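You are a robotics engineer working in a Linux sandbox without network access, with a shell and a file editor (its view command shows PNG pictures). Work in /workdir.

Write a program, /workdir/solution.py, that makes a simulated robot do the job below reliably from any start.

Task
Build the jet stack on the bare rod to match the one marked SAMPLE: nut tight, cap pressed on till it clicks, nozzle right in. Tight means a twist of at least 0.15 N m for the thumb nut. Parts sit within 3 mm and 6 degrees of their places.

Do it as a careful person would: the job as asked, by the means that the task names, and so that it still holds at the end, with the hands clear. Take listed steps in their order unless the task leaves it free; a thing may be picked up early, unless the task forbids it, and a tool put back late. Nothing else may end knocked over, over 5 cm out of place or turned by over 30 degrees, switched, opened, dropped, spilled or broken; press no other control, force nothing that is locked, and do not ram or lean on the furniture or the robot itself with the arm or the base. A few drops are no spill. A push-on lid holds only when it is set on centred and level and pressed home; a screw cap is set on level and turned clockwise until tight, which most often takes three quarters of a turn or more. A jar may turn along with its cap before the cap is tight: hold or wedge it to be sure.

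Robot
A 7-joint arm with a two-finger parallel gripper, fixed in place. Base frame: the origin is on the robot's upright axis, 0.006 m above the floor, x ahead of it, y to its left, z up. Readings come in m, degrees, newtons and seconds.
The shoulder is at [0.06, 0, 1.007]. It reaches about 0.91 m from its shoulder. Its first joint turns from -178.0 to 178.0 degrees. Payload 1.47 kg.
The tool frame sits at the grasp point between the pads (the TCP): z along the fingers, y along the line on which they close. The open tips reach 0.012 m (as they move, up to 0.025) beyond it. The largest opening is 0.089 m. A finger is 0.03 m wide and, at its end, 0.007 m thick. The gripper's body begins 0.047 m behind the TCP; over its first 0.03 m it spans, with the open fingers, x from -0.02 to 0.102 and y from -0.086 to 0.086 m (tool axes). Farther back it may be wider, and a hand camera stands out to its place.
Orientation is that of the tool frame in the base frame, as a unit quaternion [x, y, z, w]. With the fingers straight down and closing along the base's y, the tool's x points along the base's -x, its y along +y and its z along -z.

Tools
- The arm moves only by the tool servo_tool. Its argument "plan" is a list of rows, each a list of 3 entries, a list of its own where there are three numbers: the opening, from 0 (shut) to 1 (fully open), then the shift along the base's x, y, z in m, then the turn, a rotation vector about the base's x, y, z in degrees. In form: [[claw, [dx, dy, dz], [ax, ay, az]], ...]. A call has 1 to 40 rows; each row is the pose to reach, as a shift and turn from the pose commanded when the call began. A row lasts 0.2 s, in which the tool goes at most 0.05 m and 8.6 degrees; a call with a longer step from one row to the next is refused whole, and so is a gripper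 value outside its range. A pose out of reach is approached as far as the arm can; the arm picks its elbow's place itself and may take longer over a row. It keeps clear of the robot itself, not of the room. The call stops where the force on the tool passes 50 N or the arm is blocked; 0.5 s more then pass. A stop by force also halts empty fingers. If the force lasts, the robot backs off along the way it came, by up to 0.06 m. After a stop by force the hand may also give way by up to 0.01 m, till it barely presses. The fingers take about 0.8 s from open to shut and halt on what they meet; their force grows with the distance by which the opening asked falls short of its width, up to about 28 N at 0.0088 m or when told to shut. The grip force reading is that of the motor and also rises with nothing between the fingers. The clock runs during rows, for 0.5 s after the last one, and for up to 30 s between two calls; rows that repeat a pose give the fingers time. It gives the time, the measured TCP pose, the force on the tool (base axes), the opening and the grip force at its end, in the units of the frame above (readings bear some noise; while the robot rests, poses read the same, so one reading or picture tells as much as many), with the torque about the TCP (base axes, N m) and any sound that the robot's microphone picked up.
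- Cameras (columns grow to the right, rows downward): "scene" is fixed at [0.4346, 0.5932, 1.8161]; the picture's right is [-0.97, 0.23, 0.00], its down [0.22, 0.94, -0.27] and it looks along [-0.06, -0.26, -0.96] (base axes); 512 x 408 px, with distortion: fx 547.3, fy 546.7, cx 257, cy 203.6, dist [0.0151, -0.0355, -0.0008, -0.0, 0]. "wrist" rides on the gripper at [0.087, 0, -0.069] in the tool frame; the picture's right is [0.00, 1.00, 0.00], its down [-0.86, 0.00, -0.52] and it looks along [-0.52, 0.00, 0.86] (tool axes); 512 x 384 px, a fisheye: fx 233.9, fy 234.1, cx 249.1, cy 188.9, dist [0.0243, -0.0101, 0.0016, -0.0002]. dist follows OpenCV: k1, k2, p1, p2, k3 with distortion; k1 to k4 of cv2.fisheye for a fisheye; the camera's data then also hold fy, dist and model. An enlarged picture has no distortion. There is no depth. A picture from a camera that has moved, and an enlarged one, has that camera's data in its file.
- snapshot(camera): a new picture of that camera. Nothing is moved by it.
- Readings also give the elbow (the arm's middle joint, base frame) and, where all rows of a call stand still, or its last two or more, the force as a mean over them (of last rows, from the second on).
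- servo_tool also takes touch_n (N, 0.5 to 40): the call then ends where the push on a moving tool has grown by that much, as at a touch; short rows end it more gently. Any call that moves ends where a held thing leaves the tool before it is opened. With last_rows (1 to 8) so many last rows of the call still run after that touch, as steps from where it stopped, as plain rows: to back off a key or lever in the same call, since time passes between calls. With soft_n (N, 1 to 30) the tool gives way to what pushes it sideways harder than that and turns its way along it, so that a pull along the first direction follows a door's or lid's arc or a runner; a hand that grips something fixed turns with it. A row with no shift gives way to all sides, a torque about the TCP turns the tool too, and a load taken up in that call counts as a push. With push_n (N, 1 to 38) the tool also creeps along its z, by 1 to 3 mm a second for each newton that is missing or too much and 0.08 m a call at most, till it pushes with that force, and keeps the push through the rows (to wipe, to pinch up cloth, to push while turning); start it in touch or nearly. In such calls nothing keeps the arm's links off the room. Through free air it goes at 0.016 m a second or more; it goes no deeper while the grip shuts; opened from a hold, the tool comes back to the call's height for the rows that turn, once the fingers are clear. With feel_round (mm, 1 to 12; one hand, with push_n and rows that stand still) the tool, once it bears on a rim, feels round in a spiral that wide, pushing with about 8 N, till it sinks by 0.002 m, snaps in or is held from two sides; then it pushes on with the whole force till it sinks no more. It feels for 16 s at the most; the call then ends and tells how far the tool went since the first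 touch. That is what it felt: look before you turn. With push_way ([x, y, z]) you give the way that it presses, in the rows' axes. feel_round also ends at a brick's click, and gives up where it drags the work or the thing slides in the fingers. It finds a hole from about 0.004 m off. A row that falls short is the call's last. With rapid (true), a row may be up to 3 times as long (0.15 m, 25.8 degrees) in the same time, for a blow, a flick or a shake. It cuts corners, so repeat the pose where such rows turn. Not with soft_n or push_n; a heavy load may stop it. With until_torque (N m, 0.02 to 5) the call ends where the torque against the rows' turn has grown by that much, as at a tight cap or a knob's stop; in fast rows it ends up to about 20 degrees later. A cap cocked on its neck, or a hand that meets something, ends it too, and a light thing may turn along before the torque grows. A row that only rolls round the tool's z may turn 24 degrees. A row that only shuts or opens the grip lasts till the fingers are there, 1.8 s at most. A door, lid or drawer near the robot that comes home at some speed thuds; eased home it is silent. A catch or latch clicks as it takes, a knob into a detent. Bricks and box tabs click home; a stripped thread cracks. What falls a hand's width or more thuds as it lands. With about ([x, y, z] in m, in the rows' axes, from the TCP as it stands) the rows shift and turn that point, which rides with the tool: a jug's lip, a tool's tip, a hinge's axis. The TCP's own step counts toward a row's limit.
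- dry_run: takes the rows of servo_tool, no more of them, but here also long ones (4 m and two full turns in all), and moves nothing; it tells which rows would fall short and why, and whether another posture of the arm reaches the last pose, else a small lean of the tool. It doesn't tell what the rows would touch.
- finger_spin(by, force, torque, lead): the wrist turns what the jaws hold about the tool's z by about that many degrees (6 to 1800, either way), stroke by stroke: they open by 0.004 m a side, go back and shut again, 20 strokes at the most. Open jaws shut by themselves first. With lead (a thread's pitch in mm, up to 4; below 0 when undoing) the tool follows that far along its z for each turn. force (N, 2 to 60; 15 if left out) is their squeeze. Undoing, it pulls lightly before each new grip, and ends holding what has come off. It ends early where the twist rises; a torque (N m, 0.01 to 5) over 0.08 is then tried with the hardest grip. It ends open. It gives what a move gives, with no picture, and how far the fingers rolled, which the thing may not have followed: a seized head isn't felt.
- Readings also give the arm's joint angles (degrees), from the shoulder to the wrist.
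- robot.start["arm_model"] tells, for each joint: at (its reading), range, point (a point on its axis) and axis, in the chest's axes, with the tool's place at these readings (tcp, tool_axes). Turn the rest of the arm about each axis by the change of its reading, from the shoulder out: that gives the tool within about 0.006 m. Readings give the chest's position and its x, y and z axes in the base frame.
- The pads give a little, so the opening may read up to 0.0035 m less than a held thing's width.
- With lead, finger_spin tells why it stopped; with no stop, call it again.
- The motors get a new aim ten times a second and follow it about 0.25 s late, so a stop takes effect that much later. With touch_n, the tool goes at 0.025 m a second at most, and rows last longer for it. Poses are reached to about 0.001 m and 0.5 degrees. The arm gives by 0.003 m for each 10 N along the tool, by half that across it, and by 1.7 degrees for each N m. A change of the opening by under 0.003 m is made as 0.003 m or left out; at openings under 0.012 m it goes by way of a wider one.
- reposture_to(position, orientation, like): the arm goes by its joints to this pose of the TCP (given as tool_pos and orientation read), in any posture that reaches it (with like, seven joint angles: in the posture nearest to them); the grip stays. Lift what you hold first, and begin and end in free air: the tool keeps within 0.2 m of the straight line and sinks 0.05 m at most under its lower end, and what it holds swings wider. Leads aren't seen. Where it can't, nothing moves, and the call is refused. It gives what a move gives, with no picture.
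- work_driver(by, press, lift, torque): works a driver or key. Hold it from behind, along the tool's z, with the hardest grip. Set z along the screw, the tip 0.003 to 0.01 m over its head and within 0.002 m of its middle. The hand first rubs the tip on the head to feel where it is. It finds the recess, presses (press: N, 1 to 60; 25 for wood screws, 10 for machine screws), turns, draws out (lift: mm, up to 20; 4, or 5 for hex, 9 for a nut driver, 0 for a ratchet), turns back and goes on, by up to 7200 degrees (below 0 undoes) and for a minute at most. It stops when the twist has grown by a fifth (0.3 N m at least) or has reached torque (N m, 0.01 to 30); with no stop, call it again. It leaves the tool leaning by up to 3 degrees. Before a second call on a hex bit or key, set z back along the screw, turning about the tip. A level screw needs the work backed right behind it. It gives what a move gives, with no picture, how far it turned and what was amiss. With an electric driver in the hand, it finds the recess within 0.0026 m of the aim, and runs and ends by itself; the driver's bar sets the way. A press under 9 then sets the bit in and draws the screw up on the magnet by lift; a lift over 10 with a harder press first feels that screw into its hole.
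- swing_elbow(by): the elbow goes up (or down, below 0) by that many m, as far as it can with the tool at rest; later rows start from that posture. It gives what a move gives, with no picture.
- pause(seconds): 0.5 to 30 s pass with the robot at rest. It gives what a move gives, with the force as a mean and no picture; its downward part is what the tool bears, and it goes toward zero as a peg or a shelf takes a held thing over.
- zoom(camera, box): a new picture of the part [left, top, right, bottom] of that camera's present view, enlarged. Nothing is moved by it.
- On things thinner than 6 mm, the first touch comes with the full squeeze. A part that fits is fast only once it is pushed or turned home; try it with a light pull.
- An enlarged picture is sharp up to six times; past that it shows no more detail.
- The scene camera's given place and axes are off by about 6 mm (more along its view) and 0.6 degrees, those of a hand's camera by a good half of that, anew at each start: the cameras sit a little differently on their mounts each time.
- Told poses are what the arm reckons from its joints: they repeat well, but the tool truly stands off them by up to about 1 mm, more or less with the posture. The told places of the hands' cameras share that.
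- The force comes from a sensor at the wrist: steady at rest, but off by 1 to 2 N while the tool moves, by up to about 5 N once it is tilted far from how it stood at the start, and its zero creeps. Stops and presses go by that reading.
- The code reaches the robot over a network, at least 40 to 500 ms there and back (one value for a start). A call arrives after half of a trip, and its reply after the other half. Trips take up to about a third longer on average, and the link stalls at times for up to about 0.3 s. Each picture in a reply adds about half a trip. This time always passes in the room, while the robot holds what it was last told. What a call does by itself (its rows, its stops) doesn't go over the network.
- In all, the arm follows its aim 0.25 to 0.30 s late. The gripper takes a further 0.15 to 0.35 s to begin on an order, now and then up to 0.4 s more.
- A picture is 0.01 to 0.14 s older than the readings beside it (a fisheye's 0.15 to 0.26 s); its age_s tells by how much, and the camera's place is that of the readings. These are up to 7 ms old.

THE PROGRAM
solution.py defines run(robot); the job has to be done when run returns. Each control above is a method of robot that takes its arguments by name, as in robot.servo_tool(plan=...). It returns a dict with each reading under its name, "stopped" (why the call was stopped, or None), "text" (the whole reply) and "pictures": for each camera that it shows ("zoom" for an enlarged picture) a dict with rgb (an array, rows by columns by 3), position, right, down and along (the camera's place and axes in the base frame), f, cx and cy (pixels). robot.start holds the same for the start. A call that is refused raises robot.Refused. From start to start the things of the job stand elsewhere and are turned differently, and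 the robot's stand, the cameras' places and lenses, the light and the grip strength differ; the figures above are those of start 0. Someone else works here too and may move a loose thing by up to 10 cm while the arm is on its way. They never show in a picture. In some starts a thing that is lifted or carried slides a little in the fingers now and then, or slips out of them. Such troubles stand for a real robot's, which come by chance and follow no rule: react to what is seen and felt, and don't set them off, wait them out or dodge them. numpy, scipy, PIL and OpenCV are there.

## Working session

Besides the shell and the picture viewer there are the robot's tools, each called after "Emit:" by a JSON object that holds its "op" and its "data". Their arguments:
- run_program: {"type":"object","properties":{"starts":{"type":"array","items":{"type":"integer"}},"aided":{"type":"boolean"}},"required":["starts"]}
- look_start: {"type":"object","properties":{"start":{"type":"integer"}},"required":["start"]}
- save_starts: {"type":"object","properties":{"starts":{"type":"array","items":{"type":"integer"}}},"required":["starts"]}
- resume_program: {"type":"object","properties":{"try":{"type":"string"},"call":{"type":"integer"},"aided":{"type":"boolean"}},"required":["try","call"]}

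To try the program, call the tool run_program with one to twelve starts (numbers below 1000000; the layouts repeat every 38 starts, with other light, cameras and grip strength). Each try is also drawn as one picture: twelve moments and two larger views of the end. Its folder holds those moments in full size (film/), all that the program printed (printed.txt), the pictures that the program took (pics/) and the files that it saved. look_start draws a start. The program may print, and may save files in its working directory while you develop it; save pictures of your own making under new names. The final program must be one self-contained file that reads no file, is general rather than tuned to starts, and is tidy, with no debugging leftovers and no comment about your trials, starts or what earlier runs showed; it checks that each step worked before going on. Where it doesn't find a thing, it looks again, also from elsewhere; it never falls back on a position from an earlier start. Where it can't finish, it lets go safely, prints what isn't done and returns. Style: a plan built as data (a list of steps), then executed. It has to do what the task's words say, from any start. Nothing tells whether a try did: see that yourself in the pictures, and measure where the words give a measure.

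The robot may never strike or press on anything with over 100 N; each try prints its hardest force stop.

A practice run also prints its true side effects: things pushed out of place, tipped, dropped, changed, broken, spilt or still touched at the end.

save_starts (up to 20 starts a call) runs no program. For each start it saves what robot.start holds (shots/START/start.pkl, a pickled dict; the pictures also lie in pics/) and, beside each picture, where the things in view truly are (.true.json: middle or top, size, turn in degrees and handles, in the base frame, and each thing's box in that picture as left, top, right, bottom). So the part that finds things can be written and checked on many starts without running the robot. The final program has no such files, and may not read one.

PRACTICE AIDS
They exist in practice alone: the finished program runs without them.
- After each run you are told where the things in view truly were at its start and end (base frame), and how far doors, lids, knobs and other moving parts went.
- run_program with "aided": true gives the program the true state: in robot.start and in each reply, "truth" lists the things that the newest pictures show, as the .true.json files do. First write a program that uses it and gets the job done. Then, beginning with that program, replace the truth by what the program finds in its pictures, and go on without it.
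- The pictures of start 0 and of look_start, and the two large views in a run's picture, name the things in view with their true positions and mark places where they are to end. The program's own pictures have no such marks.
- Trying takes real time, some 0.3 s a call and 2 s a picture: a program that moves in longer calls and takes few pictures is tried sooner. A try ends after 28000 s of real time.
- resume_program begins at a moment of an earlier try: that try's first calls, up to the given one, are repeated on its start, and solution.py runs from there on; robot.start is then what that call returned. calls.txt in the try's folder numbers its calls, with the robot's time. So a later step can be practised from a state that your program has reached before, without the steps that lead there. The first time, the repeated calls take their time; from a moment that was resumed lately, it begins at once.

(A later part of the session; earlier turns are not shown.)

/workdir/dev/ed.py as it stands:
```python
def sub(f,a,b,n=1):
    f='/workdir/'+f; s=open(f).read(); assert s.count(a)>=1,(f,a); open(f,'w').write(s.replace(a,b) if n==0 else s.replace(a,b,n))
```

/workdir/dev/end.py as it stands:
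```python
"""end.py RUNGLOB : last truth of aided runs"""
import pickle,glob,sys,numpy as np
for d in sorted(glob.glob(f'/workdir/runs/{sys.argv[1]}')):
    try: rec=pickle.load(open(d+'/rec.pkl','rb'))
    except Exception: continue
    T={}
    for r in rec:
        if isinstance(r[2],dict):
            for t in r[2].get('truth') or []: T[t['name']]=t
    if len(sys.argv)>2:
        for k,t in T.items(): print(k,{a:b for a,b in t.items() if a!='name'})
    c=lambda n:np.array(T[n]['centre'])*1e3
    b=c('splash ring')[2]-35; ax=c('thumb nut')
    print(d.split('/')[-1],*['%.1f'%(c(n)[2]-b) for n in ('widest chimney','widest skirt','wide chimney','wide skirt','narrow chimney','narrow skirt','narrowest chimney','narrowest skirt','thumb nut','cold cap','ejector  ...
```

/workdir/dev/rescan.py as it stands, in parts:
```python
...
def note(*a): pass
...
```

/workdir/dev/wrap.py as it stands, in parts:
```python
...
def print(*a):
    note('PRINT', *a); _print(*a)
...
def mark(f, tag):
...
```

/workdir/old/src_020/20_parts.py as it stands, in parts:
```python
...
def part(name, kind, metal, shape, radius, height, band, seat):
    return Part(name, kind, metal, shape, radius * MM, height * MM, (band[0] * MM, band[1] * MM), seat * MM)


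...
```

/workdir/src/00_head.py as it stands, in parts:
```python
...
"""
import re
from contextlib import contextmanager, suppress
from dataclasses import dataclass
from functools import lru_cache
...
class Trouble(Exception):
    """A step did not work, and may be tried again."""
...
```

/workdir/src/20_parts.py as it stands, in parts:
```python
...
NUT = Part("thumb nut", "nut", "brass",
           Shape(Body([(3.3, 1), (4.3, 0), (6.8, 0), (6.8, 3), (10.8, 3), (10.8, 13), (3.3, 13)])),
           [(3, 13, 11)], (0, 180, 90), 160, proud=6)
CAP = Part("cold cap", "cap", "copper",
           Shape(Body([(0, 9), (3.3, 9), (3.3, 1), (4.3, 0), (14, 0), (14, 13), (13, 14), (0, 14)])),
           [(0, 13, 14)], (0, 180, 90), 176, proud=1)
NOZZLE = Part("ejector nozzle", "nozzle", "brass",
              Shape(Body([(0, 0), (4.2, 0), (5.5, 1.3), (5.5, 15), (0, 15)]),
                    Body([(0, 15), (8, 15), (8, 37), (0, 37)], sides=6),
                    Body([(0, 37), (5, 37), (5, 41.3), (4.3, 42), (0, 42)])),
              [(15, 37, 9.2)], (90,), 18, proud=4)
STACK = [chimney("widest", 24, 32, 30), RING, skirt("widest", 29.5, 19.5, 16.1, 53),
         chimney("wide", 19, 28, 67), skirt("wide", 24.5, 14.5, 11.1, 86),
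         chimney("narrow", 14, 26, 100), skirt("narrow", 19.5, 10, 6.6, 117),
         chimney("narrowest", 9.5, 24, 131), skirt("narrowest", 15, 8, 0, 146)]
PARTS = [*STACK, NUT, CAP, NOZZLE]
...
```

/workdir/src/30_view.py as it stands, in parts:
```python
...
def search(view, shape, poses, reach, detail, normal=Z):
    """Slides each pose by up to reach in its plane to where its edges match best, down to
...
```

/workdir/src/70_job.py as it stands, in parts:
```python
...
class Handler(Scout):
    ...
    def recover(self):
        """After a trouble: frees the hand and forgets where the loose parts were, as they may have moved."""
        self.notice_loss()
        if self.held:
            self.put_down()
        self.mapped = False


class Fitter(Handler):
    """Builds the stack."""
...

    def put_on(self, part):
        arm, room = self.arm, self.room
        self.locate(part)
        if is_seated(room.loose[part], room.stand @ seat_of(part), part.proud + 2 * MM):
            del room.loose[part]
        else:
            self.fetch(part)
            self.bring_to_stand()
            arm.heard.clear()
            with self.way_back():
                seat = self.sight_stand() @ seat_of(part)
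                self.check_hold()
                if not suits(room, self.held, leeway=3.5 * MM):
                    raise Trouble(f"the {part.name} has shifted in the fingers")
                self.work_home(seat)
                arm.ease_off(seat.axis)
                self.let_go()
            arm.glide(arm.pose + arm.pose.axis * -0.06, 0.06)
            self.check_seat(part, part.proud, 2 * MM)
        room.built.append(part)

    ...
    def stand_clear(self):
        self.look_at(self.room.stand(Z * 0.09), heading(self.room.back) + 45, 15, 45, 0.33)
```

```bash
cd /workdir && cat > dev/margins.py <<'E'
import glob,re,sys,collections,numpy as np
D=collections.defaultdict(list)
for d in sorted(glob.glob('/workdir/runs/'+sys.argv[1])):
    try: L=open(d+'/log.txt').read().splitlines()
    except Exception: continue
    n=d[14:]; offers=collections.Counter()
    for l in L:
        m=re.match(r'(pick|held|seated) ([a-z ]+) ([\d.]+)',l)
        if m: D[m[1]].append((float(m[3]),m[2],n))
        m=re.match(r'(stand|fit_stand) ([\d.]+)',l)
        if m: D[m[1]].append((float(m[2]),n))
        if l.startswith('calib'): D['-calib'].append((-float(l.split()[-1]),n))
        m=re.match(r'offer ([a-z ]+) ',l)
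        if m: offers[m[1]]+=1
        m=re.match(r'begin ([a-z ]+) (-?[\d.]+) ([\d.]+)',l)
        if m: D['gap'].append((float(m[3]),m[1],n))
        if l.startswith('cpu'): D['-cpu'].append((-round(float(l.split()[-1])),n))
        m=re.search(r'finger_spin.*STOP (.*)',l)
        if m: D['spin'].append((m[1][:90],))
    ex={k:v for k,v in offers.items() if v>1}
    if ex: print(n,'offers',ex)
for k,v in D.items():
    print(k,len(v),sorted(v)[:6] if k!='spin' else collections.Counter(v))
E
python dev/margins.py '032*'; W=200 dev/lg 032_start50 | head -12
```

```text
032_start46 offers {'cold cap': 2}
032_start47 offers {'narrow skirt': 2}
032_start48 offers {'cold cap': 3}
032_start49 offers {'wide skirt': 6, 'narrowest skirt': 6, 'thumb nut': 6, 'cold cap': 2}
032_start50 offers {'wide skirt': 2, 'narrow skirt': 2, 'narrowest skirt': 2, 'cold cap': 6}
032_start51 offers {'narrow skirt': 2}
032_start52 offers {'narrowest skirt': 2, 'thumb nut': 2}
032_start53 offers {'thumb nut': 2, 'cold cap': 2}
032_start54 offers {'wide skirt': 2, 'narrowest skirt': 6}
032_start57 offers {'widest chimney': 2, 'narrowest skirt': 2, 'cold cap': 6}
fit_stand 97 [(0.6164, '032_start48'), (0.6186, '032_start48'), (0.633, '032_start48'), (0.6484, '032_start48'), (0.6574, '032_start48'), (0.6665, '032_start48')]
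-calib 12 [(-0.5027, '032_start56'), (-0.4958, '032_start55'), (-0.408, '032_start48'), (-0.3878, '032_start51'), (-0.3797, '032_start57'), (-0.3761, '032_start53')]
gap 337 [(0.0019, 'get at the narrowest skirt', '032_start50'), (0.0057, 'get at the narrowest skirt', '032_start47'), (0.0063, 'get at the widest skirt', '032_start51'), (0.0064, 'get at the ejector nozzle', '032_start51'), (0.0072, 'get at the widest chimney', '032_start52'), (0.0077, 'get at the narrow skirt', '032_start47')]
pick 159 [(0.0, 'cold cap', '032_start52'), (0.0, 'thumb nut', '032_start47'), (0.0356, 'narrowest skirt', '032_start51'), (0.075, 'widest skirt', '032_start48'), (0.4873, 'thumb nut', '032_start48'), (0.5135, 'thumb nut', '032_start47')]
held 327 [(0.4394, 'thumb nut', '032_start47'), (0.475, 'thumb nut', '032_start51'), (0.4789, 'thumb nut', '032_start48'), (0.489, 'thumb nut', '032_start51'), (0.4901, 'thumb nut', '032_start48'), (0.4919, 'thumb nut', '032_start47')]
stand 158 [(0.5175, '032_start52'), (0.5205, '032_start52'), (0.5211, '032_start52'), (0.5245, '032_start47'), (0.5247, '032_start52'), (0.5294, '032_start47')]
seated 169 [(0.0, 'ejector nozzle', '032_start46'), (0.0, 'ejector nozzle', '032_start47'), (0.0, 'ejector nozzle', '032_start48'), (0.0, 'ejector nozzle', '032_start49'), (0.0, 'ejector nozzle', '032_start50'), (0.0, 'ejector nozzle', '032_start51')]
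spin 11 Counter({('the twist at the wrist rose to the torque asked for',): 11})
-cpu 12 [(-225, '032_start55'), (-166, '032_start47'), (-147, '032_start56'), (-111, '032_start50'), (-103, '032_start46'), (-103, '032_start49')]
fit_stand 0.7461 [357.39 487.37 740.47] [ -0.02 0.08 -36.21]
PRINT Looking again: the camera does not see enough
 #4 {rows: 4, d: [0.0, 0.0, 0.0]} t 3.2 p [ 27.9 437.4 1122.5] F [-0.8 -0.3 0.3] w 88.7 0.1 
fit_stand 0.7288 [356.43 488.61 740.55] [ -0.04 -0.01 -36.29]
fit_stand 0.6999 [310.53 678.34 739.84] [ -0.1 0.08 -36.4 ]
STEP measure the stand
MARK 8 8
 #9 {rows: 11, d: [206.9, 110.8, -199.7]} t 9.8 p [235.1 548.4 922.1] F [-0.5 -0.3 -0.2] w 88.7 0.0 
fit_stand 0.6994 [359.52 485.02 741.29] [ -0. 0.03 -36.36]
 #12 {rows: 6, d: [116.0, -58.4, 87.6]} t 13.6 p [ 351.4 490. 1010.7] F [-0.1 -0.2 0.3] w 88.7 0.1 
fit_stand 0.7022 [359.76 485.98 739.21] [ 0.04 0.09 -36.33]
 #15 {rows: 8, d: [-90.9, -44.2, -55.8]} t 17.8 p [259.6 445.4 954.6] F [-0.4 0. -0.1] w 88.7 0.1 
```

```bash
cd /workdir && for s in 47 50 56; do echo == $s; W=170 dev/lg 032_start$s | grep -B7 -A1 "is not in the fingers"; done; echo; W=170 dev/lg 032_start50 | grep -B14 -A3 "slipped out"
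```

```text
== 47
begin get at the ejector nozzle 0.6144 0.04 8.0
pick ejector nozzle 0.673 [ 0.9 -0.65 0.51] lean 90.0
 #451 {rows: 1, d: [1.2, -0.2, 0.0]} t 1003.8 p [617.5 49.3 820.7] F [ 0.1 -0.3 -0.3] w 26.4 0.0 
 #452 {touch_n: 3.0, rows: 13, d: [0.0, 0.0, -48.3]} t 1007.0 p [617.4 49.2 772.9] F [ 0. -0.3 -0.2] w 26.4 0.1 
 #453 {rows: 1, d: [0.0, 0.0, 0.0]} t 1008.5 p [617.3 49.2 772.9] F [-0.2 -0.3 -0.3] w 18.5 23.4 
 #454 {rows: 5, d: [0.0, 0.0, 48.3]} t 1010.1 p [617.8 49.1 821.2] F [ 0.1 -0.8 -0.2] w 10.9 1.9 
 #456 {rows: 1, d: [0.0, 0.0, 0.0]} t 1012.7 p [617.5 49.1 820.4] F [ 0.2 -0.8 -0.3] w 26.7 0.0 
PRINT Could not put the ejector nozzle in its place: the ejector nozzle is not in the fingers
STEP put the ejector nozzle in its place
== 50
begin get at the narrow chimney 1.0079 0.0268 29.0
pick narrow chimney 0.7095 [-0.91 0.03 -0.25] lean 0.0
 #168 {rows: 1, d: [-0.1, 0.2, 0.0]} t 287.0 p [435.4 419.1 823.5] F [-0.4 0.2 0.1] w 36.0 0.0 
 #169 {touch_n: 3.0, rows: 13, d: [0.0, 0.0, -48.0]} t 290.2 p [435.1 419.4 775.9] F [-0.2 0.1 0.4] w 36.0 0.0 
 #170 {rows: 1, d: [0.0, 0.0, 0.0]} t 291.5 p [435.1 419.4 775.9] F [0. 0.2 0.4] w 19.2 0.2 
 #171 {rows: 5, d: [0.0, 0.0, 48.0]} t 293.1 p [435.6 418.9 823.7] F [-0.1 0.3 0.2] w 19.2 0.1 
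 #173 {rows: 1, d: [0.0, 0.0, 0.0]} t 295.6 p [435.6 418.9 823.4] F [-0.3 0.2 0.2] w 36.0 0.1 
PRINT Could not put the narrow chimney in its place: the narrow chimney is not in the fingers
STEP put the narrow chimney in its place
== 56
begin get at the splash ring 2.6717 0.0126 39.0
pick splash ring 0.778 [-0.4 -0.48 0.16] lean 0.0
 #72 {rows: 1, d: [-0.5, -0.7, 0.0]} t 142.4 p [163.8 669.6 817.3] F [ 0.1 0. -0.3] w 66.8 0.0 
 #73 {touch_n: 3.0, rows: 13, d: [0.0, 0.0, -48.0]} t 145.8 p [163.8 669.4 768.7] F [ 0.4 -0.1 -0.1] w 66.8 0.1 
 #74 {rows: 1, d: [0.0, 0.0, 0.0]} t 147.1 p [163.7 669.3 768.7] F [ 0.3 -0.1 -0.1] w 50.0 0.0 
 #75 {rows: 4, d: [0.0, 0.0, 48.0]} t 148.7 p [163.7 669.1 816.4] F [ 0.3 0. -0.3] w 50.0 0.0 
 #77 {rows: 1, d: [0.0, 0.0, 0.0]} t 151.5 p [163.6 669.6 816.5] F [ 0.2 -0.1 -0.2] w 66.8 0.1 
PRINT Could not put the splash ring in its place: the splash ring is not in the fingers
STEP put the splash ring in its place

scan [343.6 -47.03 0. ] narrow skirt 0.7686 0.0
 #191 {rows: 4, d: [-83.9, 37.5, -0.3]} t 326.8 p [ 313. 454.4 1042.3] F [-0.3 -0.4 0.3] w 36.0 0.0 
 #194 {rows: 9, d: [239.1, -159.7, -0.3]} t 331.1 p [ 553. 294.5 1041.9] F [-0.3 -0.3 0.1] w 36.0 0.1 
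 ? narrowest chimney 0 0.753
scan [322.63 108.91 0. ] narrowest chimney 0.753 0.0
 #198 {rows: 16, d: [-94.7, 53.7, -218.4]} t 339.1 p [458.5 348.3 823.8] F [-0.3 -0.4 0.2] w 36.0 0.0 
begin get at the narrow chimney 0.8677 0.0364 29.0
pick narrow chimney 0.7503 [-0.6 -1.2 -0.5] lean 0.0
 #201 {rows: 1, d: [-0.8, -1.0, 0.0]} t 341.4 p [456.9 347.5 823.5] F [-0.5 -0.7 0.5] w 36.0 0.0 
 #202 {touch_n: 3.0, rows: 13, d: [0.0, 0.0, -48.1]} t 344.6 p [457.4 347.5 774.9] F [-0.5 -0.2 0. ] w 36.0 0.0 
 #203 {rows: 1, d: [0.0, 0.0, 0.0]} t 346.6 p [457.4 347.4 776.1] F [-0.9 -0.9 2.5] w 27.5 27.8 
 #204 {rows: 5, d: [0.0, 0.0, 48.1]} t 348.2 p [456.8 347.3 823.1] F [-0.2 -0.3 -0.3] w 27.5 28.4 
held narrow chimney 0.6338 shift [ 0.15 -0.11 0.5 ] turn [-0.05 0.23 0.05] w 27.5
 #207 reposture_to {} t 351.4 p [370.4 468. 980.5] F [-3.1 1.2 5. ] w 16.8 0.1 STOP the held thing left the tool
PRINT Could not put the narrow chimney in its place: it slipped out of the fingers
 #209 {rows: 1, d: [0.0, 0.0, 0.0]} t 353.9 p [373.7 463.6 972.5] F [-0.4 -0.3 -0.3] w 35.5 0.1 
STEP put the narrow chimney in its place
MARK 209 209
```

```bash
cd /workdir && W=170 dev/lg 032_start49 'STEP put the narrowest skirt' | head -48
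```

```text
STEP put the narrowest skirt in its place
MARK 280 280
 #281 {rows: 10, d: [42.5, -132.7, -150.2]} t 488.5 p [ 691.1 -126.3 805.4] F [0.3 0. 0.4] w 37.9 0.0 
begin get at the narrowest skirt 1.0493 0.04 0.0
pick narrowest skirt 0.9015 [-0.51 0.18 0.3 ] lean 0.0
 #284 {rows: 1, d: [-0.1, 0.6, 0.0]} t 490.8 p [ 691.3 -124.8 805.8] F [0.2 0. 0.3] w 37.9 0.0 
 #285 {touch_n: 3.0, rows: 13, d: [0.0, 0.0, -48.8]} t 494.1 p [ 691.3 -125.4 756.8] F [0.3 0.1 0.6] w 37.9 0.0 
 #286 {rows: 1, d: [0.0, 0.0, 0.0]} t 495.9 p [ 691.3 -125.6 757.2] F [ 0.5 -0.1 0.7] w 29.5 23.4 
 #287 {rows: 5, d: [0.0, 0.0, 48.8]} t 497.6 p [ 690.9 -125.6 805.9] F [0.2 0.1 0.1] w 29.5 23.8 
held narrowest skirt 0.7776 shift [-0.11 -0.03 -0.18] turn [-0.13 -0.14 -0.02] w 29.5
 #290 {rows: 10, d: [-42.8, 133.0, 150.6]} t 501.7 p [648.2 7.3 956. ] F [0.3 0.2 0.2] w 29.5 23.5 
begin get to the stand 0.0275 0.04 0.1932
stand 0.6249 [ 0.6 0.02 -0.01]
held narrowest skirt 0.8141 shift [-0.11 -0.05 0.15] turn [-0.01 0.03 -0.01] w 29.5
 #294 {rows: 1, d: [0.5, 0.2, -0.0]} t 504.9 p [649.6 8. 956.5] F [0.2 0. 0.2] w 29.5 23.9 
 #295 {touch_n: 7, rows: 19, d: [0.0, -0.0, -28.7]} t 509.3 p [649.2 8.1 930.7] F [-2. 0.1 5.2] w 29.5 23.1 
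 #296 {rows: 1, d: [0.0, 0.0, 0.0]} t 510.2 p [649.2 8.1 930.7] F [-2.1 0.2 5.1] w 29.5 23.4 
 #297 {touch_n: 7, rows: 18, d: [0.0, -0.0, -27.4]} t 511.3 p [648.9 8.2 930. ] F [-0.8 0.2 -0.1] w 29.5 23.3 STOP stopped in row 3: TOUCH
held narrowest skirt 0.7969 shift [ 0.01 0.06 -0.47] turn [-0.12 -0.01 -0.01] w 29.5
offer narrowest skirt [0. 0. 0.] [-0.24 0.22 27.62]
 #300 {rows: 1, d: [-0.0, 0.0, 2.5]} t 513.6 p [649.3 8.1 932.8] F [0.2 0.2 0.1] w 29.5 23.9 
 #301 {rows: 1, d: [-0.2, -0.5, 0.0]} t 514.5 p [649.1 7.7 932.9] F [0.4 0.2 0.4] w 29.5 23.9 
 #302 {touch_n: 7, rows: 6, d: [0.0, -0.0, -6.0]} t 516.3 p [649.1 7.7 929.9] F [-2.1 0.1 5.2] w 29.5 22.6 
 #303 {rows: 1, d: [-0.0, 0.0, 0.0]} t 517.2 p [649. 7.8 929.9] F [-2.2 0. 5.2] w 29.5 23.5 
 #304 {touch_n: 7, rows: 18, d: [0.0, -0.0, -27.4]} t 518.3 p [649. 7.7 929.4] F [ 0.1 -0.1 0.1] w 29.5 23.6 STOP stopped in row 3: TOUCH
held narrowest skirt 0.829 shift [-0.31 -0.04 -0.49] turn [-0.04 0.15 -0. ] w 29.5
offer narrowest skirt [0. 0. 0.] [ 0. 0.06 27.5 ]
 #307 {rows: 1, d: [-0.0, 0.0, 2.5]} t 520.6 p [649.1 7.6 932.1] F [0.2 0. 0.2] w 29.5 23.4 
 #308 {rows: 1, d: [0.1, -0.6, 0.0]} t 521.4 p [648.7 6.8 932. ] F [0.3 0.2 0.3] w 29.5 23.4 
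 #309 {touch_n: 7, rows: 6, d: [0.0, -0.0, -5.6]} t 523.3 p [648.9 7.5 929.7] F [-2.1 0.5 5.1] w 29.5 23.4 
 #310 {rows: 1, d: [-0.0, -0.0, 0.0]} t 524.2 p [648.9 7.5 929.6] F [-1.9 0.5 5. ] w 29.5 24.0 
 #311 {touch_n: 7, rows: 18, d: [0.0, -0.0, -27.4]} t 525.4 p [648.6 7.6 929. ] F [0.4 0.3 0.2] w 29.5 23.7 STOP stopped in row 3: TOUCH
held narrowest skirt 0.8125 shift [-0.08 -0. -0.41] turn [ 0.02 0.27 -0.01] w 29.5
offer narrowest skirt [1. 0. 0.] [ 0.6 -0.4 27.51]
 #314 {rows: 1, d: [-0.0, 0.0, 2.5]} t 527.6 p [648.9 7.3 931.8] F [0.2 0.2 0.5] w 29.5 23.8 
 #315 {rows: 1, d: [0.4, 1.8, -0.0]} t 528.5 p [649.2 8.6 931.2] F [0.3 0.1 0.2] w 29.5 23.5 
 #316 {touch_n: 7, rows: 6, d: [0.0, -0.0, -5.4]} t 530.3 p [649.1 8.4 929.3] F [-2.3 0.3 5.1] w 29.5 23.1 
 #317 {rows: 1, d: [-0.0, -0.0, 0.0]} t 531.2 p [649.1 8.4 929.3] F [-2.1 0. 5.3] w 29.5 24.0 
 #318 {touch_n: 7, rows: 18, d: [0.0, -0.0, -27.4]} t 532.4 p [649.1 8.4 928.9] F [0.4 0. 0.3] w 29.5 23.8 STOP stopped in row 3: TOUCH
held narrowest skirt 0.8259 shift [-0.12 0.02 -0.45] turn [-0.09 -0.03 -0.01] w 29.5
offer narrowest skirt [-1. 0. 0.] [-0.38 -0.01 27.76]
 #321 {rows: 1, d: [-0.0, 0.0, 2.5]} t 534.6 p [649.3 8.4 931.3] F [0.2 0.1 0.3] w 29.5 23.6 
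 #322 {rows: 1, d: [0.8, -0.7, 0.0]} t 535.5 p [650.5 8.2 930.8] F [0.4 0.1 0.1] w 29.5 23.6 
 #323 {touch_n: 7, rows: 6, d: [0.0, -0.0, -5.8]} t 537.6 p [650.3 8.2 929.3] F [-0.4 0.3 0.7] w 29.5 23.4 STOP stopped in row 6: TOUCH
held narrowest skirt 0.8149 shift [-0.02 -0.03 0.02] turn [ 0.05 0.03 -0.01] w 29.5
offer narrowest skirt [0.5 0.87 0. ] [ 0.08 1.22 28.26]
 #326 {rows: 1, d: [-0.0, 0.0, 2.5]} t 539.8 p [650.4 8.2 931.7] F [0.5 0.1 0.2] w 29.5 23.5 
 #327 {rows: 1, d: [-2.0, 0.6, -0.0]} t 540.7 p [647.7 8.6 931.9] F [-0.1 0.5 0.2] w 29.5 23.6 
```

```bash
cd /workdir && cat > src/90_run.py <<'E'


# ---------------------------------------------------------------- the plan

@dataclass
class Step:
    aim: str
    action: Callable
    arguments: tuple = ()
    attempts: int = 3
    builds_on: "Step" = None    # gone over again before another attempt, as a trouble may have undone it


def placing(part):
    return Step(f"put the {part.name} in its place", Fitter.put_on, (part,), attempts=12)


PLAN = [
    Step("find the bare stand and the sample", Fitter.find_stands),
    Step("measure the stand", Fitter.measure_stands),
    *map(placing, STACK),
    placing(NUT),
    Step("tighten the thumb nut", Fitter.tighten_nut, builds_on=placing(NUT)),
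    placing(CAP),
    Step("press the cold cap on till it clicks", Fitter.press_cap, builds_on=placing(CAP)),
    placing(NOZZLE),
    Step("push the ejector nozzle right in", Fitter.press_nozzle, builds_on=placing(NOZZLE)),
    Step("take the hand clear", Fitter.stand_clear),
]


def carry_out(fitter, step):
    """Tells whether the step worked within its attempts."""
    for attempt in range(step.attempts):
        if attempt and step.builds_on and not carry_out(fitter, step.builds_on):
            break
        try:
            note(mark(fitter, step))
            step.action(fitter, *step.arguments)
            return True
        except Trouble as trouble:
            print(f"Could not {step.aim}: {trouble}")
            if isinstance(trouble, Lost):
                break
        for _ in range(3):
            with suppress(Trouble):
                fitter.recover()
                break
    return False


def run(robot):
    fitter = Fitter(robot)
    for number, step in enumerate(PLAN):
        if not carry_out(fitter, step):
            print("Not done: " + "; ".join(left.aim for left in PLAN[number:]))
            if fitter.room:
                with suppress(Trouble):
                    fitter.stand_clear()
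            return
    print("The stack is built: nut tight, cap clicked on, nozzle right in.")
E
cat > /tmp/e.py <<'E'
exec(open('/workdir/dev/ed.py').read())
sub('src/00_head.py','import re\n','import re\nfrom collections.abc import Callable\n')
sub('src/70_job.py','''    def put_on(self, part):
        arm, room = self.arm, self.room
''','''    def put_on(self, part):
        """Brings a part to its seat, unless it is there already."""
        arm, room = self.arm, self.room
        room.built = PARTS[:PARTS.index(part)]
''')
E
python /tmp/e.py; cat dev/x_drop.py; cat > dev/x_redo.py <<'E'
# dev: the first attempt of each finishing step fails, before or after it has acted
def _once(action):
    done = []
    def f(fitter):
        if not done:
            done.append(1)
            if int(fitter.room.stand.p[0] * 1e5) % 2: action(fitter); raise Trouble('forced, after')
            raise Trouble('forced, before')
        action(fitter)
    return f
for _s in PLAN:
    if _s.builds_on: _s.action = _once(_s.action)
E
python dev/build.py dev/x_redo.py
```

```text
# practice-only: lets each part fall once in mid-carry
_call0, _bring0 = Arm.call, Fitter.bring_to_stand
_DROP = dict(done=set(), row=None, rng=None)
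def _bring(self):
    if _DROP['rng'] is None: _DROP['rng'] = np.random.default_rng(int(abs(self.room.stand.p.sum()) * 1e7))
    globals()['_print'] = lambda *a: None
    if self.held.part not in _DROP['done'] and _DROP['rng'].random() < 0.7:
        _DROP['row'] = int(_DROP['rng'].integers(3, 9))
    _DROP['done'].add(self.held.part)
    try: _bring0(self)
    finally: _DROP['row'] = None
def _call(self, control, **k):
    n = _DROP['row']
    if n is None or control != 'servo_tool' or len(k['plan']) <= n + 1: return _call0(self, control, **k)
    _DROP['row'] = None; claw = k['plan'][0][0]
    plan = [[min(r[0] + 0.17, 1) if i >= n - 3 else r[0], r[1], r[2]] for i, r in enumerate(k['plan'][:n + 1])]
    _call0(self, control, plan=plan); note('DROP', len(self.robot.rec) - 1)
    _call0(self, control, plan=[[claw, [0, 0, 0], [0, 0, 0]]])
    return 'stopped: the held thing left the tool'
Arm.call, Fitter.bring_to_stand = _call, _bring
1908 lines
```

Emit:
{"op": "run_program", "data": {"starts": [58,59,60,61], "aided": true}}

```text
start 58: the program ran to its end; ended at 1160 s after 525 calls; force stops 0; side effects: none; picture: runs/033_start58/film.png
truly, at the start (base frame, m): splash ring middle [0.343, 0.591, 0.744], turned 7.0 degrees; widest chimney middle [0.233, 0.379, 0.755], turned 15.0 degrees; widest skirt middle [0.633, 0.263, 0.749], turned 151.0 degrees; wide chimney middle [0.531, 0.04, 0.753], turned 6.0 degrees; wide skirt middle [0.29, 0.22, 0.749], turned -128.0 degrees; narrow chimney middle [0.361, 0.234, 0.752], turned 82.0 degrees; narrow skirt middle [0.587, -0.084, 0.749], turned 154.0 degrees; narrowest chimney middle [0.648, -0.171, 0.751], turned 20.0 degrees; narrowest skirt middle [0.398, 0.363, 0.746], turned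 173.0 degrees; ejector nozzle middle [0.659, 0.181, 0.747], turned -85.0 degrees; thumb nut middle [0.543, -0.028, 0.746], turned -121.0 degrees; cold cap middle [0.703, -0.054, 0.746], turned 100.0 degrees
truly, at the end (base frame, m): splash ring middle [0.519, 0.218, 0.774], turned -25.0 degrees; widest chimney middle [0.518, 0.218, 0.785], turned -10.0 degrees; widest skirt middle [0.518, 0.218, 0.802], turned 107.0 degrees; wide chimney middle [0.518, 0.218, 0.82], turned 22.0 degrees; wide skirt middle [0.518, 0.218, 0.835], turned -178.0 degrees; narrow chimney middle [0.518, 0.218, 0.852], turned 57.0 degrees; narrow skirt middle [0.518, 0.218, 0.866], turned -166.0 degrees; narrowest chimney middle [0.518, 0.219, 0.882], turned 83.0 degrees; narrowest skirt middle [0.518, 0.219, 0.892], turned 154.0 degrees; ejector nozzle middle [0.551, 0.172, 0.757], turned 96.0 degrees; cold cap middle [0.518, 0.218, 0.922], turned 125.0 degrees
Could not put the splash ring in its place: it slipped out of the fingers
Could not put the widest skirt in its place: it slipped out of the fingers
Could not put the narrowest chimney in its place: the narrowest chimney is not where it was
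Could not tighten the thumb nut: forced, after
Could not press the cold cap on till it clicks: forced, after
Could not push the ejector nozzle right in: forced, after
The stack is built: nut tight, cap clicked on, nozzle right in.

start 59: the program ran to its end; ended at 852 s after 411 calls; force stops 0; side effects: none; picture: runs/033_start59/film.png
truly, at the start (base frame, m): splash ring middle [0.583, 0.43, 0.749], turned 112.0 degrees; widest chimney middle [0.515, 0.323, 0.76], turned 153.0 degrees; widest skirt middle [0.623, -0.305, 0.754], turned 4.0 degrees; wide chimney middle [0.499, 0.189, 0.758], turned -72.0 degrees; wide skirt middle [0.721, 0.051, 0.754], turned 2.0 degrees; narrow chimney middle [0.495, -0.014, 0.757], turned -179.0 degrees; narrow skirt middle [0.651, -0.207, 0.754], turned 6.0 degrees; narrowest chimney middle [0.565, 0.197, 0.756], turned 39.0 degrees; narrowest skirt middle [0.574, 0.281, 0.751], turned 136.0 degrees; ejector nozzle middle [0.656, -0.038, 0.752], turned -90.0 degrees; thumb nut middle [0.328, -0.236, 0.75], turned -17.0 degrees; cold cap middle [0.521, -0.161, 0.751], turned -66.0 degrees
truly, at the end (base frame, m): splash ring middle [0.589, 0.099, 0.779], turned 42.0 degrees; widest chimney middle [0.589, 0.099, 0.79], turned 128.0 degrees; widest skirt middle [0.589, 0.1, 0.807], turned 70.0 degrees; wide chimney middle [0.589, 0.1, 0.825], turned -92.0 degrees; wide skirt middle [0.589, 0.099, 0.84], turned 12.0 degrees; narrow chimney middle [0.589, 0.099, 0.857], turned 161.0 degrees; narrow skirt middle [0.589, 0.099, 0.871], turned 53.0 degrees; narrowest chimney middle [0.589, 0.099, 0.887], turned 28.0 degrees; narrowest skirt middle [0.589, 0.099, 0.897], turned 116.0 degrees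; ejector nozzle middle [0.574, 0.045, 0.761], turned 48.0 degrees; cold cap middle [0.589, 0.099, 0.927], turned -30.0 degrees
Looking again: the camera does not see enough
Could not put the wide skirt in its place: the wide skirt is not where it was
Could not tighten the thumb nut: forced, before
Could not press the cold cap on till it clicks: forced, before
Could not push the ejector nozzle right in: forced, before
The stack is built: nut tight, cap clicked on, nozzle right in.

start 60: the program ran to its end; ended at 903 s after 401 calls; force stops 0; side effects: none; picture: runs/033_start60/film.png
truly, at the start (base frame, m): splash ring middle [0.152, 0.647, 0.746], turned -5.0 degrees; widest chimney middle [0.321, 0.566, 0.757], turned 158.0 degrees; widest skirt middle [0.35, 0.413, 0.751], turned 139.0 degrees; wide chimney middle [0.549, 0.19, 0.755], turned -141.0 degrees; wide skirt middle [0.249, 0.448, 0.751], turned 158.0 degrees; narrow chimney middle [0.422, 0.517, 0.754], turned -55.0 degrees; narrow skirt middle [0.418, 0.287, 0.751], turned -46.0 degrees; narrowest chimney middle [0.66, 0.058, 0.753], turned 138.0 degrees; narrowest skirt middle [0.584, 0.539, 0.748], turned 54.0 degrees; ejector nozzle middle [0.628, 0.355, 0.749], turned -19.0 degrees; thumb nut middle [0.618, 0.038, 0.748], turned 8.0 degrees; cold cap middle [0.596, 0.297, 0.748], turned -42.0 degrees
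truly, at the end (base frame, m): splash ring middle [0.507, 0.436, 0.776], turned -48.0 degrees; widest chimney middle [0.507, 0.436, 0.787], turned 135.0 degrees; widest skirt middle [0.507, 0.436, 0.804], turned 156.0 degrees; wide chimney middle [0.507, 0.436, 0.822], turned -94.0 degrees; wide skirt middle [0.506, 0.436, 0.837], turned 159.0 degrees; narrow chimney middle [0.506, 0.436, 0.854], turned -53.0 degrees; narrow skirt middle [0.507, 0.436, 0.868], turned -95.0 degrees; narrowest chimney middle [0.507, 0.436, 0.884], turned 175.0 degrees; narrowest skirt middle [0.506, 0.436, 0.894], turned 40.0 degrees; ejector nozzle middle [0.544, 0.393, 0.758], turned 124.0 degrees; cold cap middle [0.506, 0.436, 0.924], turned -65.0 degrees
Could not tighten the thumb nut: forced, after
Could not press the cold cap on till it clicks: forced, after
Could not push the ejector nozzle right in: forced, after
The stack is built: nut tight, cap clicked on, nozzle right in.

start 61: the program ran to its end; ended at 886 s after 367 calls; force stops 0; side effects: none; picture: runs/033_start61/film.png
truly, at the start (base frame, m): splash ring middle [0.037, 0.492, 0.742], turned 71.0 degrees; widest chimney middle [0.126, 0.458, 0.753], turned -1.0 degrees; widest skirt middle [0.391, 0.238, 0.747], turned 117.0 degrees; wide chimney middle [0.502, 0.238, 0.751], turned 95.0 degrees; wide skirt middle [0.218, 0.369, 0.747], turned 147.0 degrees; narrow chimney middle [0.26, 0.271, 0.75], turned -157.0 degrees; narrow skirt middle [0.595, 0.23, 0.747], turned 141.0 degrees; narrowest chimney middle [0.557, 0.265, 0.749], turned -165.0 degrees; narrowest skirt middle [0.375, 0.486, 0.744], turned -21.0 degrees; ejector nozzle middle [0.553, 0.351, 0.745], turned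 -66.0 degrees; thumb nut middle [0.437, 0.149, 0.743], turned -98.0 degrees; cold cap middle [0.621, 0.115, 0.744], turned 119.0 degrees
truly, at the end (base frame, m): splash ring middle [0.349, 0.376, 0.772], turned 23.0 degrees; widest chimney middle [0.349, 0.376, 0.783], turned -30.0 degrees; widest skirt middle [0.35, 0.376, 0.8], turned 139.0 degrees; wide chimney middle [0.349, 0.376, 0.818], turned 71.0 degrees; wide skirt middle [0.349, 0.376, 0.833], turned 143.0 degrees; narrow chimney middle [0.349, 0.377, 0.85], turned -130.0 degrees; narrow skirt middle [0.349, 0.376, 0.864], turned 177.0 degrees; narrowest chimney middle [0.349, 0.377, 0.88], turned -135.0 degrees; narrowest skirt middle [0.349, 0.376, 0.889], turned -29.0 degrees; ejector nozzle middle [0.393, 0.34, 0.754], turned 165.0 degrees; cold cap middle [0.349, 0.376, 0.92], turned 161.0 degrees
Could not tighten the thumb nut: forced, before
Could not press the cold cap on till it clicks: forced, before
Could not push the ejector nozzle right in: forced, before
The stack is built: nut tight, cap clicked on, nozzle right in.
```

```bash
cd /workdir && python dev/end.py '033*'; cat runs/03[23]_*/log.txt | grep -o "'heard': [^}]*" | sort | uniq -c; for d in runs/03[23]_*; do echo -n "$(basename $d): "; sed -n '/STEP press the cold cap/,/STEP put the ejector/p' $d/log.txt | grep -E "^press|heard" | sed -E "s/.*('heard': [^}]*).*/\1/" | tr '\n' ';'; echo -n " || "; sed -n '/STEP push the ejector/,$p' $d/log.txt | grep -E "^press" | tr '\n' ';'; echo; done; grep -h "finger_spin" runs/032_start4[67]/log.txt | cut -c1-420
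```

```text
033_start58 46.0 63.0 81.0 96.0 113.0 127.0 143.0 153.0 167.0 183.0 18.0 noz 56.6 94
033_start59 46.0 63.0 81.0 96.0 113.0 127.0 143.0 153.0 166.0 183.0 17.0 noz 56.0 94
033_start60 46.0 63.0 81.0 96.0 113.0 127.0 143.0 153.0 166.0 183.0 17.0 noz 57.4 94
033_start61 46.0 63.0 81.0 96.0 113.0 127.0 143.0 152.0 166.0 183.0 17.0 noz 56.9 94
     15 'heard': 'snap'
      2 'heard': 'thud'
      1 'heard': 'thud, thud'
032_start46: press 8 1.4192;'heard': 'snap';press 16 0.3192; || press 8 0.1413;
032_start47: press 8 2.1382;press 16 2.0382;press 24 1.8382;'heard': 'snap';press 32 1.0382; || press 8 0.1892;
032_start48: press 8 1.4455;press 16 1.2455;'heard': 'snap';press 24 0.4455; || press 8 -0.2895;
032_start49: press 8 1.9405;press 16 1.7405;press 24 1.6405;'heard': 'snap';press 32 0.7405; || press 8 -0.2769;
032_start50: press 8 1.5009;'heard': 'snap';press 16 0.5009; || press 8 0.1769;
032_start51: press 8 1.1123;press 16 1.0123;press 24 0.8123;'heard': 'snap';press 32 0.0123; || press 8 -0.5778;
032_start52: press 8 1.74;press 16 1.64;'heard': 'snap';press 24 0.84; || press 8 -0.324;
032_start53: press 8 0.3173;press 16 0.2173;press 24 0.0173;'heard': 'snap';press 32 -0.7827; || press 8 -0.4785;
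032_start54: press 8 1.324;press 16 1.224;press 24 1.124;'heard': 'snap';press 32 0.324; || press 8 -0.2182;
032_start55:  || 
032_start56: press 8 0.6244;press 16 0.4244;'heard': 'snap';press 24 -0.4756; || press 8 0.2435;
032_start57: press 8 1.5018;press 16 1.3018;'heard': 'snap';press 24 0.2018; || press 8 0.8198;
033_start58: press 8 1.4801;press 16 1.3801;press 24 1.1801;'heard': 'snap';press 32 0.2801;press 8 0.2657; || press 8 -0.5597;press 8 -0.5364;
033_start59: press 8 1.9167;press 16 1.8167;press 24 1.6167;'heard': 'snap';press 32 0.7167; || press 8 -0.036;
033_start60: press 8 1.0699;press 16 0.8699;'heard': 'snap';press 24 0.0699;press 8 0.5556; || press 8 -0.4491;press 8 -0.5411;
033_start61: press 8 0.5494;press 16 0.4494;press 24 0.2494;'heard': 'snap';press 32 -0.1506; || press 8 -0.1826;
  #297 finger_spin {'by': 1800, 'force': 15, 'torque': 0.22, 'lead': 1.0} t 562.1 p [484.2 268.2 925.7] F [0.4 0.6 0.1] M [-0.09  0.04  0.  ] w 32.7 0.0 J [ 28   9   4 113   0  58 158] {'fingers rolled': 950.0, 'strokes': 6} 
  #298 finger_spin {'by': 1800, 'force': 15, 'torque': 0.22, 'lead': 1.0} t 622.4 p [483.8 267.7 923.8] F [0.3 0.6 0.5] M [-0.09  0.04  0.01] w 32.7 0.1 J [ 27   8   5 114   0  57 159] {'fingers rolled': 900.0, 'strokes': 6} 
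  #299 finger_spin {'by': 1800, 'force': 15, 'torque': 0.22, 'lead': 1.0} t 657.7 p [483.  268.3 922.9] F [0.5 1.  0.3] M [-0.15  0.07  0.  ] w 32.7 0.1 J [ 20   9  12 114  -2  57  50] {'fingers rolled': 299.0, 'strokes': 4} STOP the twist at the wrist rose to the torque asked for
  #391 finger_spin {'by': 1800, 'force': 15, 'torque': 0.22, 'lead': 1.0} t 806.9 p [418.3 280.3 935.1] F [0.5 0.2 0.8] M [-0.03  0.08 -0.01] w 32.7 0.0 J [ 20   0  18 123   0  58 148] {'fingers rolled': 920.0, 'strokes': 6} 
  #392 finger_spin {'by': 1800, 'force': 15, 'torque': 0.22, 'lead': 1.0} t 867.0 p [418.3 280.7 933.5] F [0.2 0.2 0. ] M [-0.04  0.03  0.  ] w 34.0 0.0 J [ 19   0  19 123   1  58 149] {'fingers rolled': 900.0, 'strokes': 6} 
  #393 finger_spin {'by': 1800, 'force': 15, 'torque': 0.22, 'lead': 1.0} t 902.7 p [417.9 280.8 932.1] F [ 0.4 -0.5  0. ] M [0.07 0.07 0.  ] w 33.7 0.0 J [ 19   0  19 123   1  57  76] {'fingers rolled': 309.0, 'strokes': 4} STOP the twist at the wrist rose to the torque asked for
```

View /workdir/runs/033_start61/film.png

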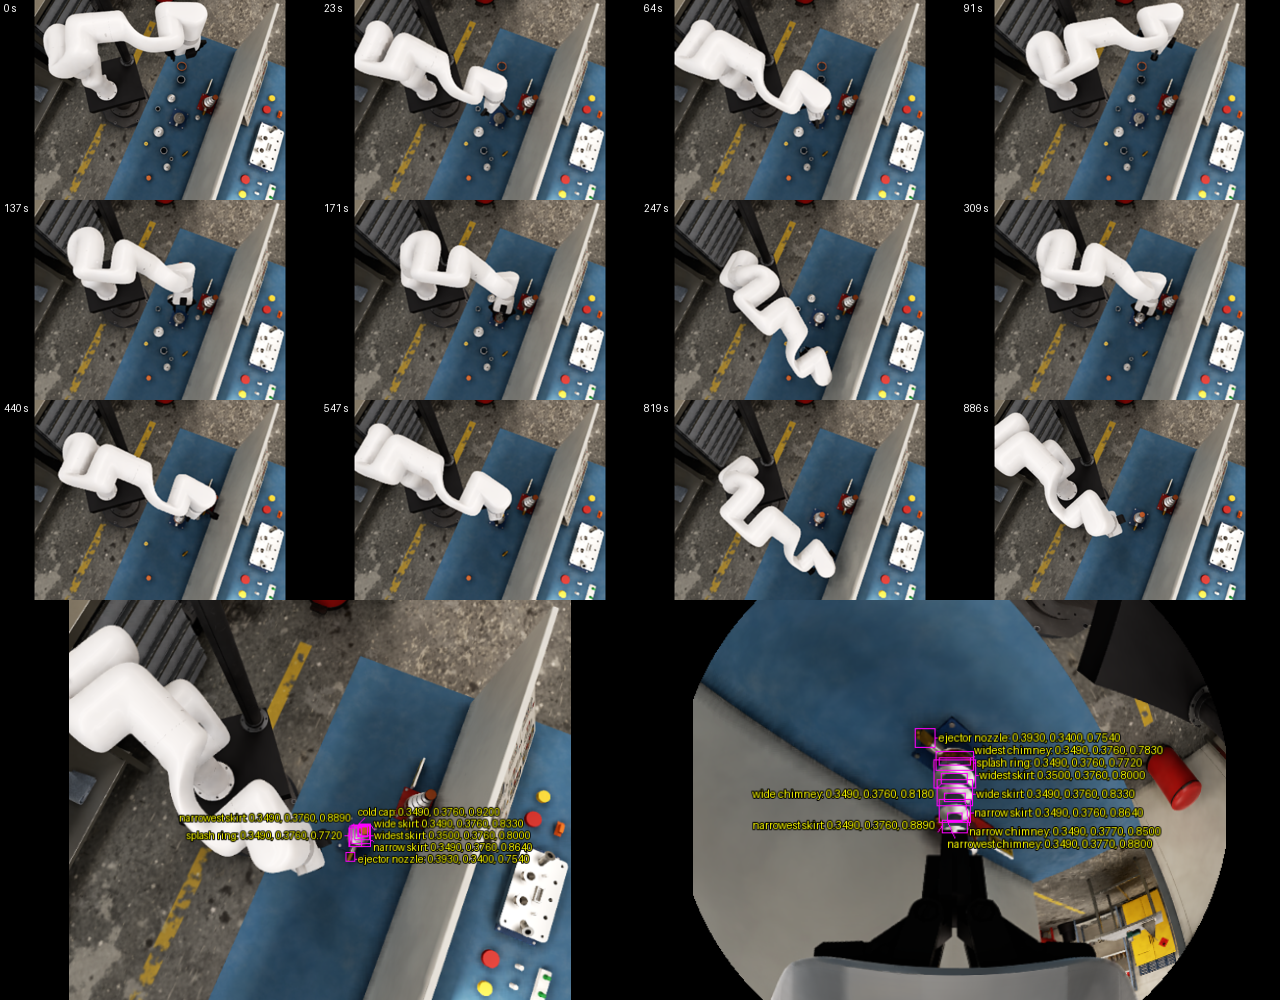

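```bash
cd /workdir && python - <<'E'
import glob,re,collections,pickle
import numpy as np
F=collections.Counter(); A=[]; N=[]
for d in sorted(glob.glob('runs/0[23]*')):
    if int(d[5:8])<22: continue
    try: L=open(d+'/log.txt').read().splitlines()
    except Exception: continue
    for i,l in enumerate(L):
        if "'heard': 'snap'" in l:
            m=re.search(r"'push_n': (\d+)",l); F[m and m[1]]+=1
    if any('The stack is built' in l for l in L):
        l=[l for l in L if re.match('(on stand|seated) ejector',l)][-1]; A.append(round(float(l.split()[-1]),1))
        N.append(round(sum(float(x) for l in L for x in re.findall(r"'fingers rolled': ([\d.]+)",l))))
print(F); print(sorted(A)); print(sorted(N))
E
python dev/end.py '02[6-9]*' 2>/dev/null | awk '{print $NF}' | sort | uniq -c; python dev/end.py '033_start61' v | grep -i "nozzle\|nut\|cap"
```

```text
      5 90
      2 93
     29 94
ejector nozzle {'centre': [0.393, 0.34, 0.754], 'size': [0.016, 0.018, 0.042], 'yaw': 165.0, 'tilt': 94, 'foot_top_z': [0.744, 0.763]}
thumb nut {'centre': [0.349, 0.376, 0.903], 'size': [0.022, 0.022, 0.013], 'yaw': -56.0, 'tilt': 0, 'foot_top_z': [0.896, 0.909]}
cold cap {'centre': [0.349, 0.376, 0.92], 'size': [0.028, 0.028, 0.014], 'yaw': 161.0, 'tilt': 0, 'foot_top_z': [0.913, 0.927]}Traceback (most recent call last):
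  File "<stdin>", line 12, in <module>
IndexError: list index out of range
```

```bash
cd /workdir && python - <<'E'
import glob,re,collections,pickle
import numpy as np
F=collections.Counter(); A=[]; N=[]
for d in sorted(glob.glob('runs/0[23]*')):
    if int(d[5:8])<22: continue
    try: L=open(d+'/log.txt').read().splitlines()
    except Exception: continue
    for i,l in enumerate(L):
        if "'heard': 'snap'" in l:
            m=re.search(r"'push_n': (\d+)",l); F[m and m[1]]+=1
    ll=[l for l in L if re.match('(on stand|seated) ejector',l)]
    if any('The stack is built' in l for l in L) and ll:
        A.append(round(float(ll[-1].split()[-1]),1))
        N.append(round(sum(float(x) for l in L for x in re.findall(r"'fingers rolled': ([\d.]+)",l))))
print(F); print(sorted(A)); print(sorted(N))
E
```

```text
Counter({'32': 31, '24': 23, '16': 7})
[2.2, 2.4, 2.6, 2.6, 2.6, 2.7, 2.7, 2.7, 2.8, 2.8, 2.8, 2.8, 2.9, 2.9, 2.9, 3.0, 3.0, 3.0, 3.0, 3.0, 3.0, 3.0, 3.0, 3.0, 3.1, 3.1, 3.1, 3.1, 3.1, 3.1, 3.1, 3.2, 3.2, 3.2, 3.2, 3.2, 3.2, 3.2, 3.2, 3.2, 3.2, 3.2, 3.2, 3.2, 3.2, 3.3, 3.3, 3.3, 3.3, 3.3, 3.3, 3.3, 3.3, 3.3, 3.3, 3.4, 3.4, 3.4, 3.4]
[2128, 2129, 2130, 2130, 2130, 2130, 2131, 2133, 2133, 2140, 2140, 2141, 2142, 2143, 2144, 2144, 2146, 2148, 2148, 2149, 2149, 2149, 2152, 2153, 2153, 2154, 2155, 2155, 2155, 2155, 2158, 2159, 2159, 2159, 2160, 2160, 2161, 2161, 2164, 2165, 2166, 2178, 2180, 2181, 2183, 2189, 2190, 2192, 2202, 2204, 2234, 2243, 2264, 2290, 2291, 2321, 2321, 2322, 2583]
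```

```bash
cd /workdir && python dev/build.py final && awk 'length>120' solution.py | wc -l; grep -nE "note\(|mark\(|pickle|open\(|truth|TODO|trial|start [0-9]" solution.py; grep -n "^# ---" -B2 solution.py | head -60; cp solution.py old/final_a.py; cp -r src old/src_033
```

```text
1810 lines
0
33-
34-
35:# ---------------------------------------------------------------- geometry
--
104-    return Pose(pose.p, swing(pose.axis, Z) @ pose.R)
105-
106:# ---------------------------------------------------------------- shapes
--
186-
187-
188:# ---------------------------------------------------------------- the parts
--
290-    return np.vstack([np.c_[np.cos(a) * r, np.sin(a) * r, 0 * a + z] for r, z in rims])
291-
292:# ---------------------------------------------------------------- pictures
--
487-
488-
489:# ---------------------------------------------------------------- finding things in a picture
--
659-    return max(fits, key=lambda fit: fit[0])
660-
661:# ---------------------------------------------------------------- the robot and the room
--
888-
889-
890:# ---------------------------------------------------------------- moving
--
1117-
1118-
1119:# ---------------------------------------------------------------- looking
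--
1306-
1307-
1308:# ---------------------------------------------------------------- choosing a grasp
--
1486-
1487-
1488:# ---------------------------------------------------------------- handling the parts
--
1751-
1752-
1753:# ---------------------------------------------------------------- the plan
```

```bash
cd /workdir && for f in 10_shape 30_view 40_model; do sed -i '1i\\' src/$f.py; done; python dev/build.py final && grep -n "^# ---" -B2 solution.py | grep -v "^[0-9]*-$" | grep -v "^--"; cp solution.py old/final_a.py
```

```text
1813 lines
35:# ---------------------------------------------------------------- geometry
107:# ---------------------------------------------------------------- shapes
189:# ---------------------------------------------------------------- the parts
294:# ---------------------------------------------------------------- pictures
491:# ---------------------------------------------------------------- finding things in a picture
664:# ---------------------------------------------------------------- the robot and the room
893:# ---------------------------------------------------------------- moving
1122:# ---------------------------------------------------------------- looking
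1311:# ---------------------------------------------------------------- choosing a grasp
1491:# ---------------------------------------------------------------- handling the parts
1756:# ---------------------------------------------------------------- the plan
```

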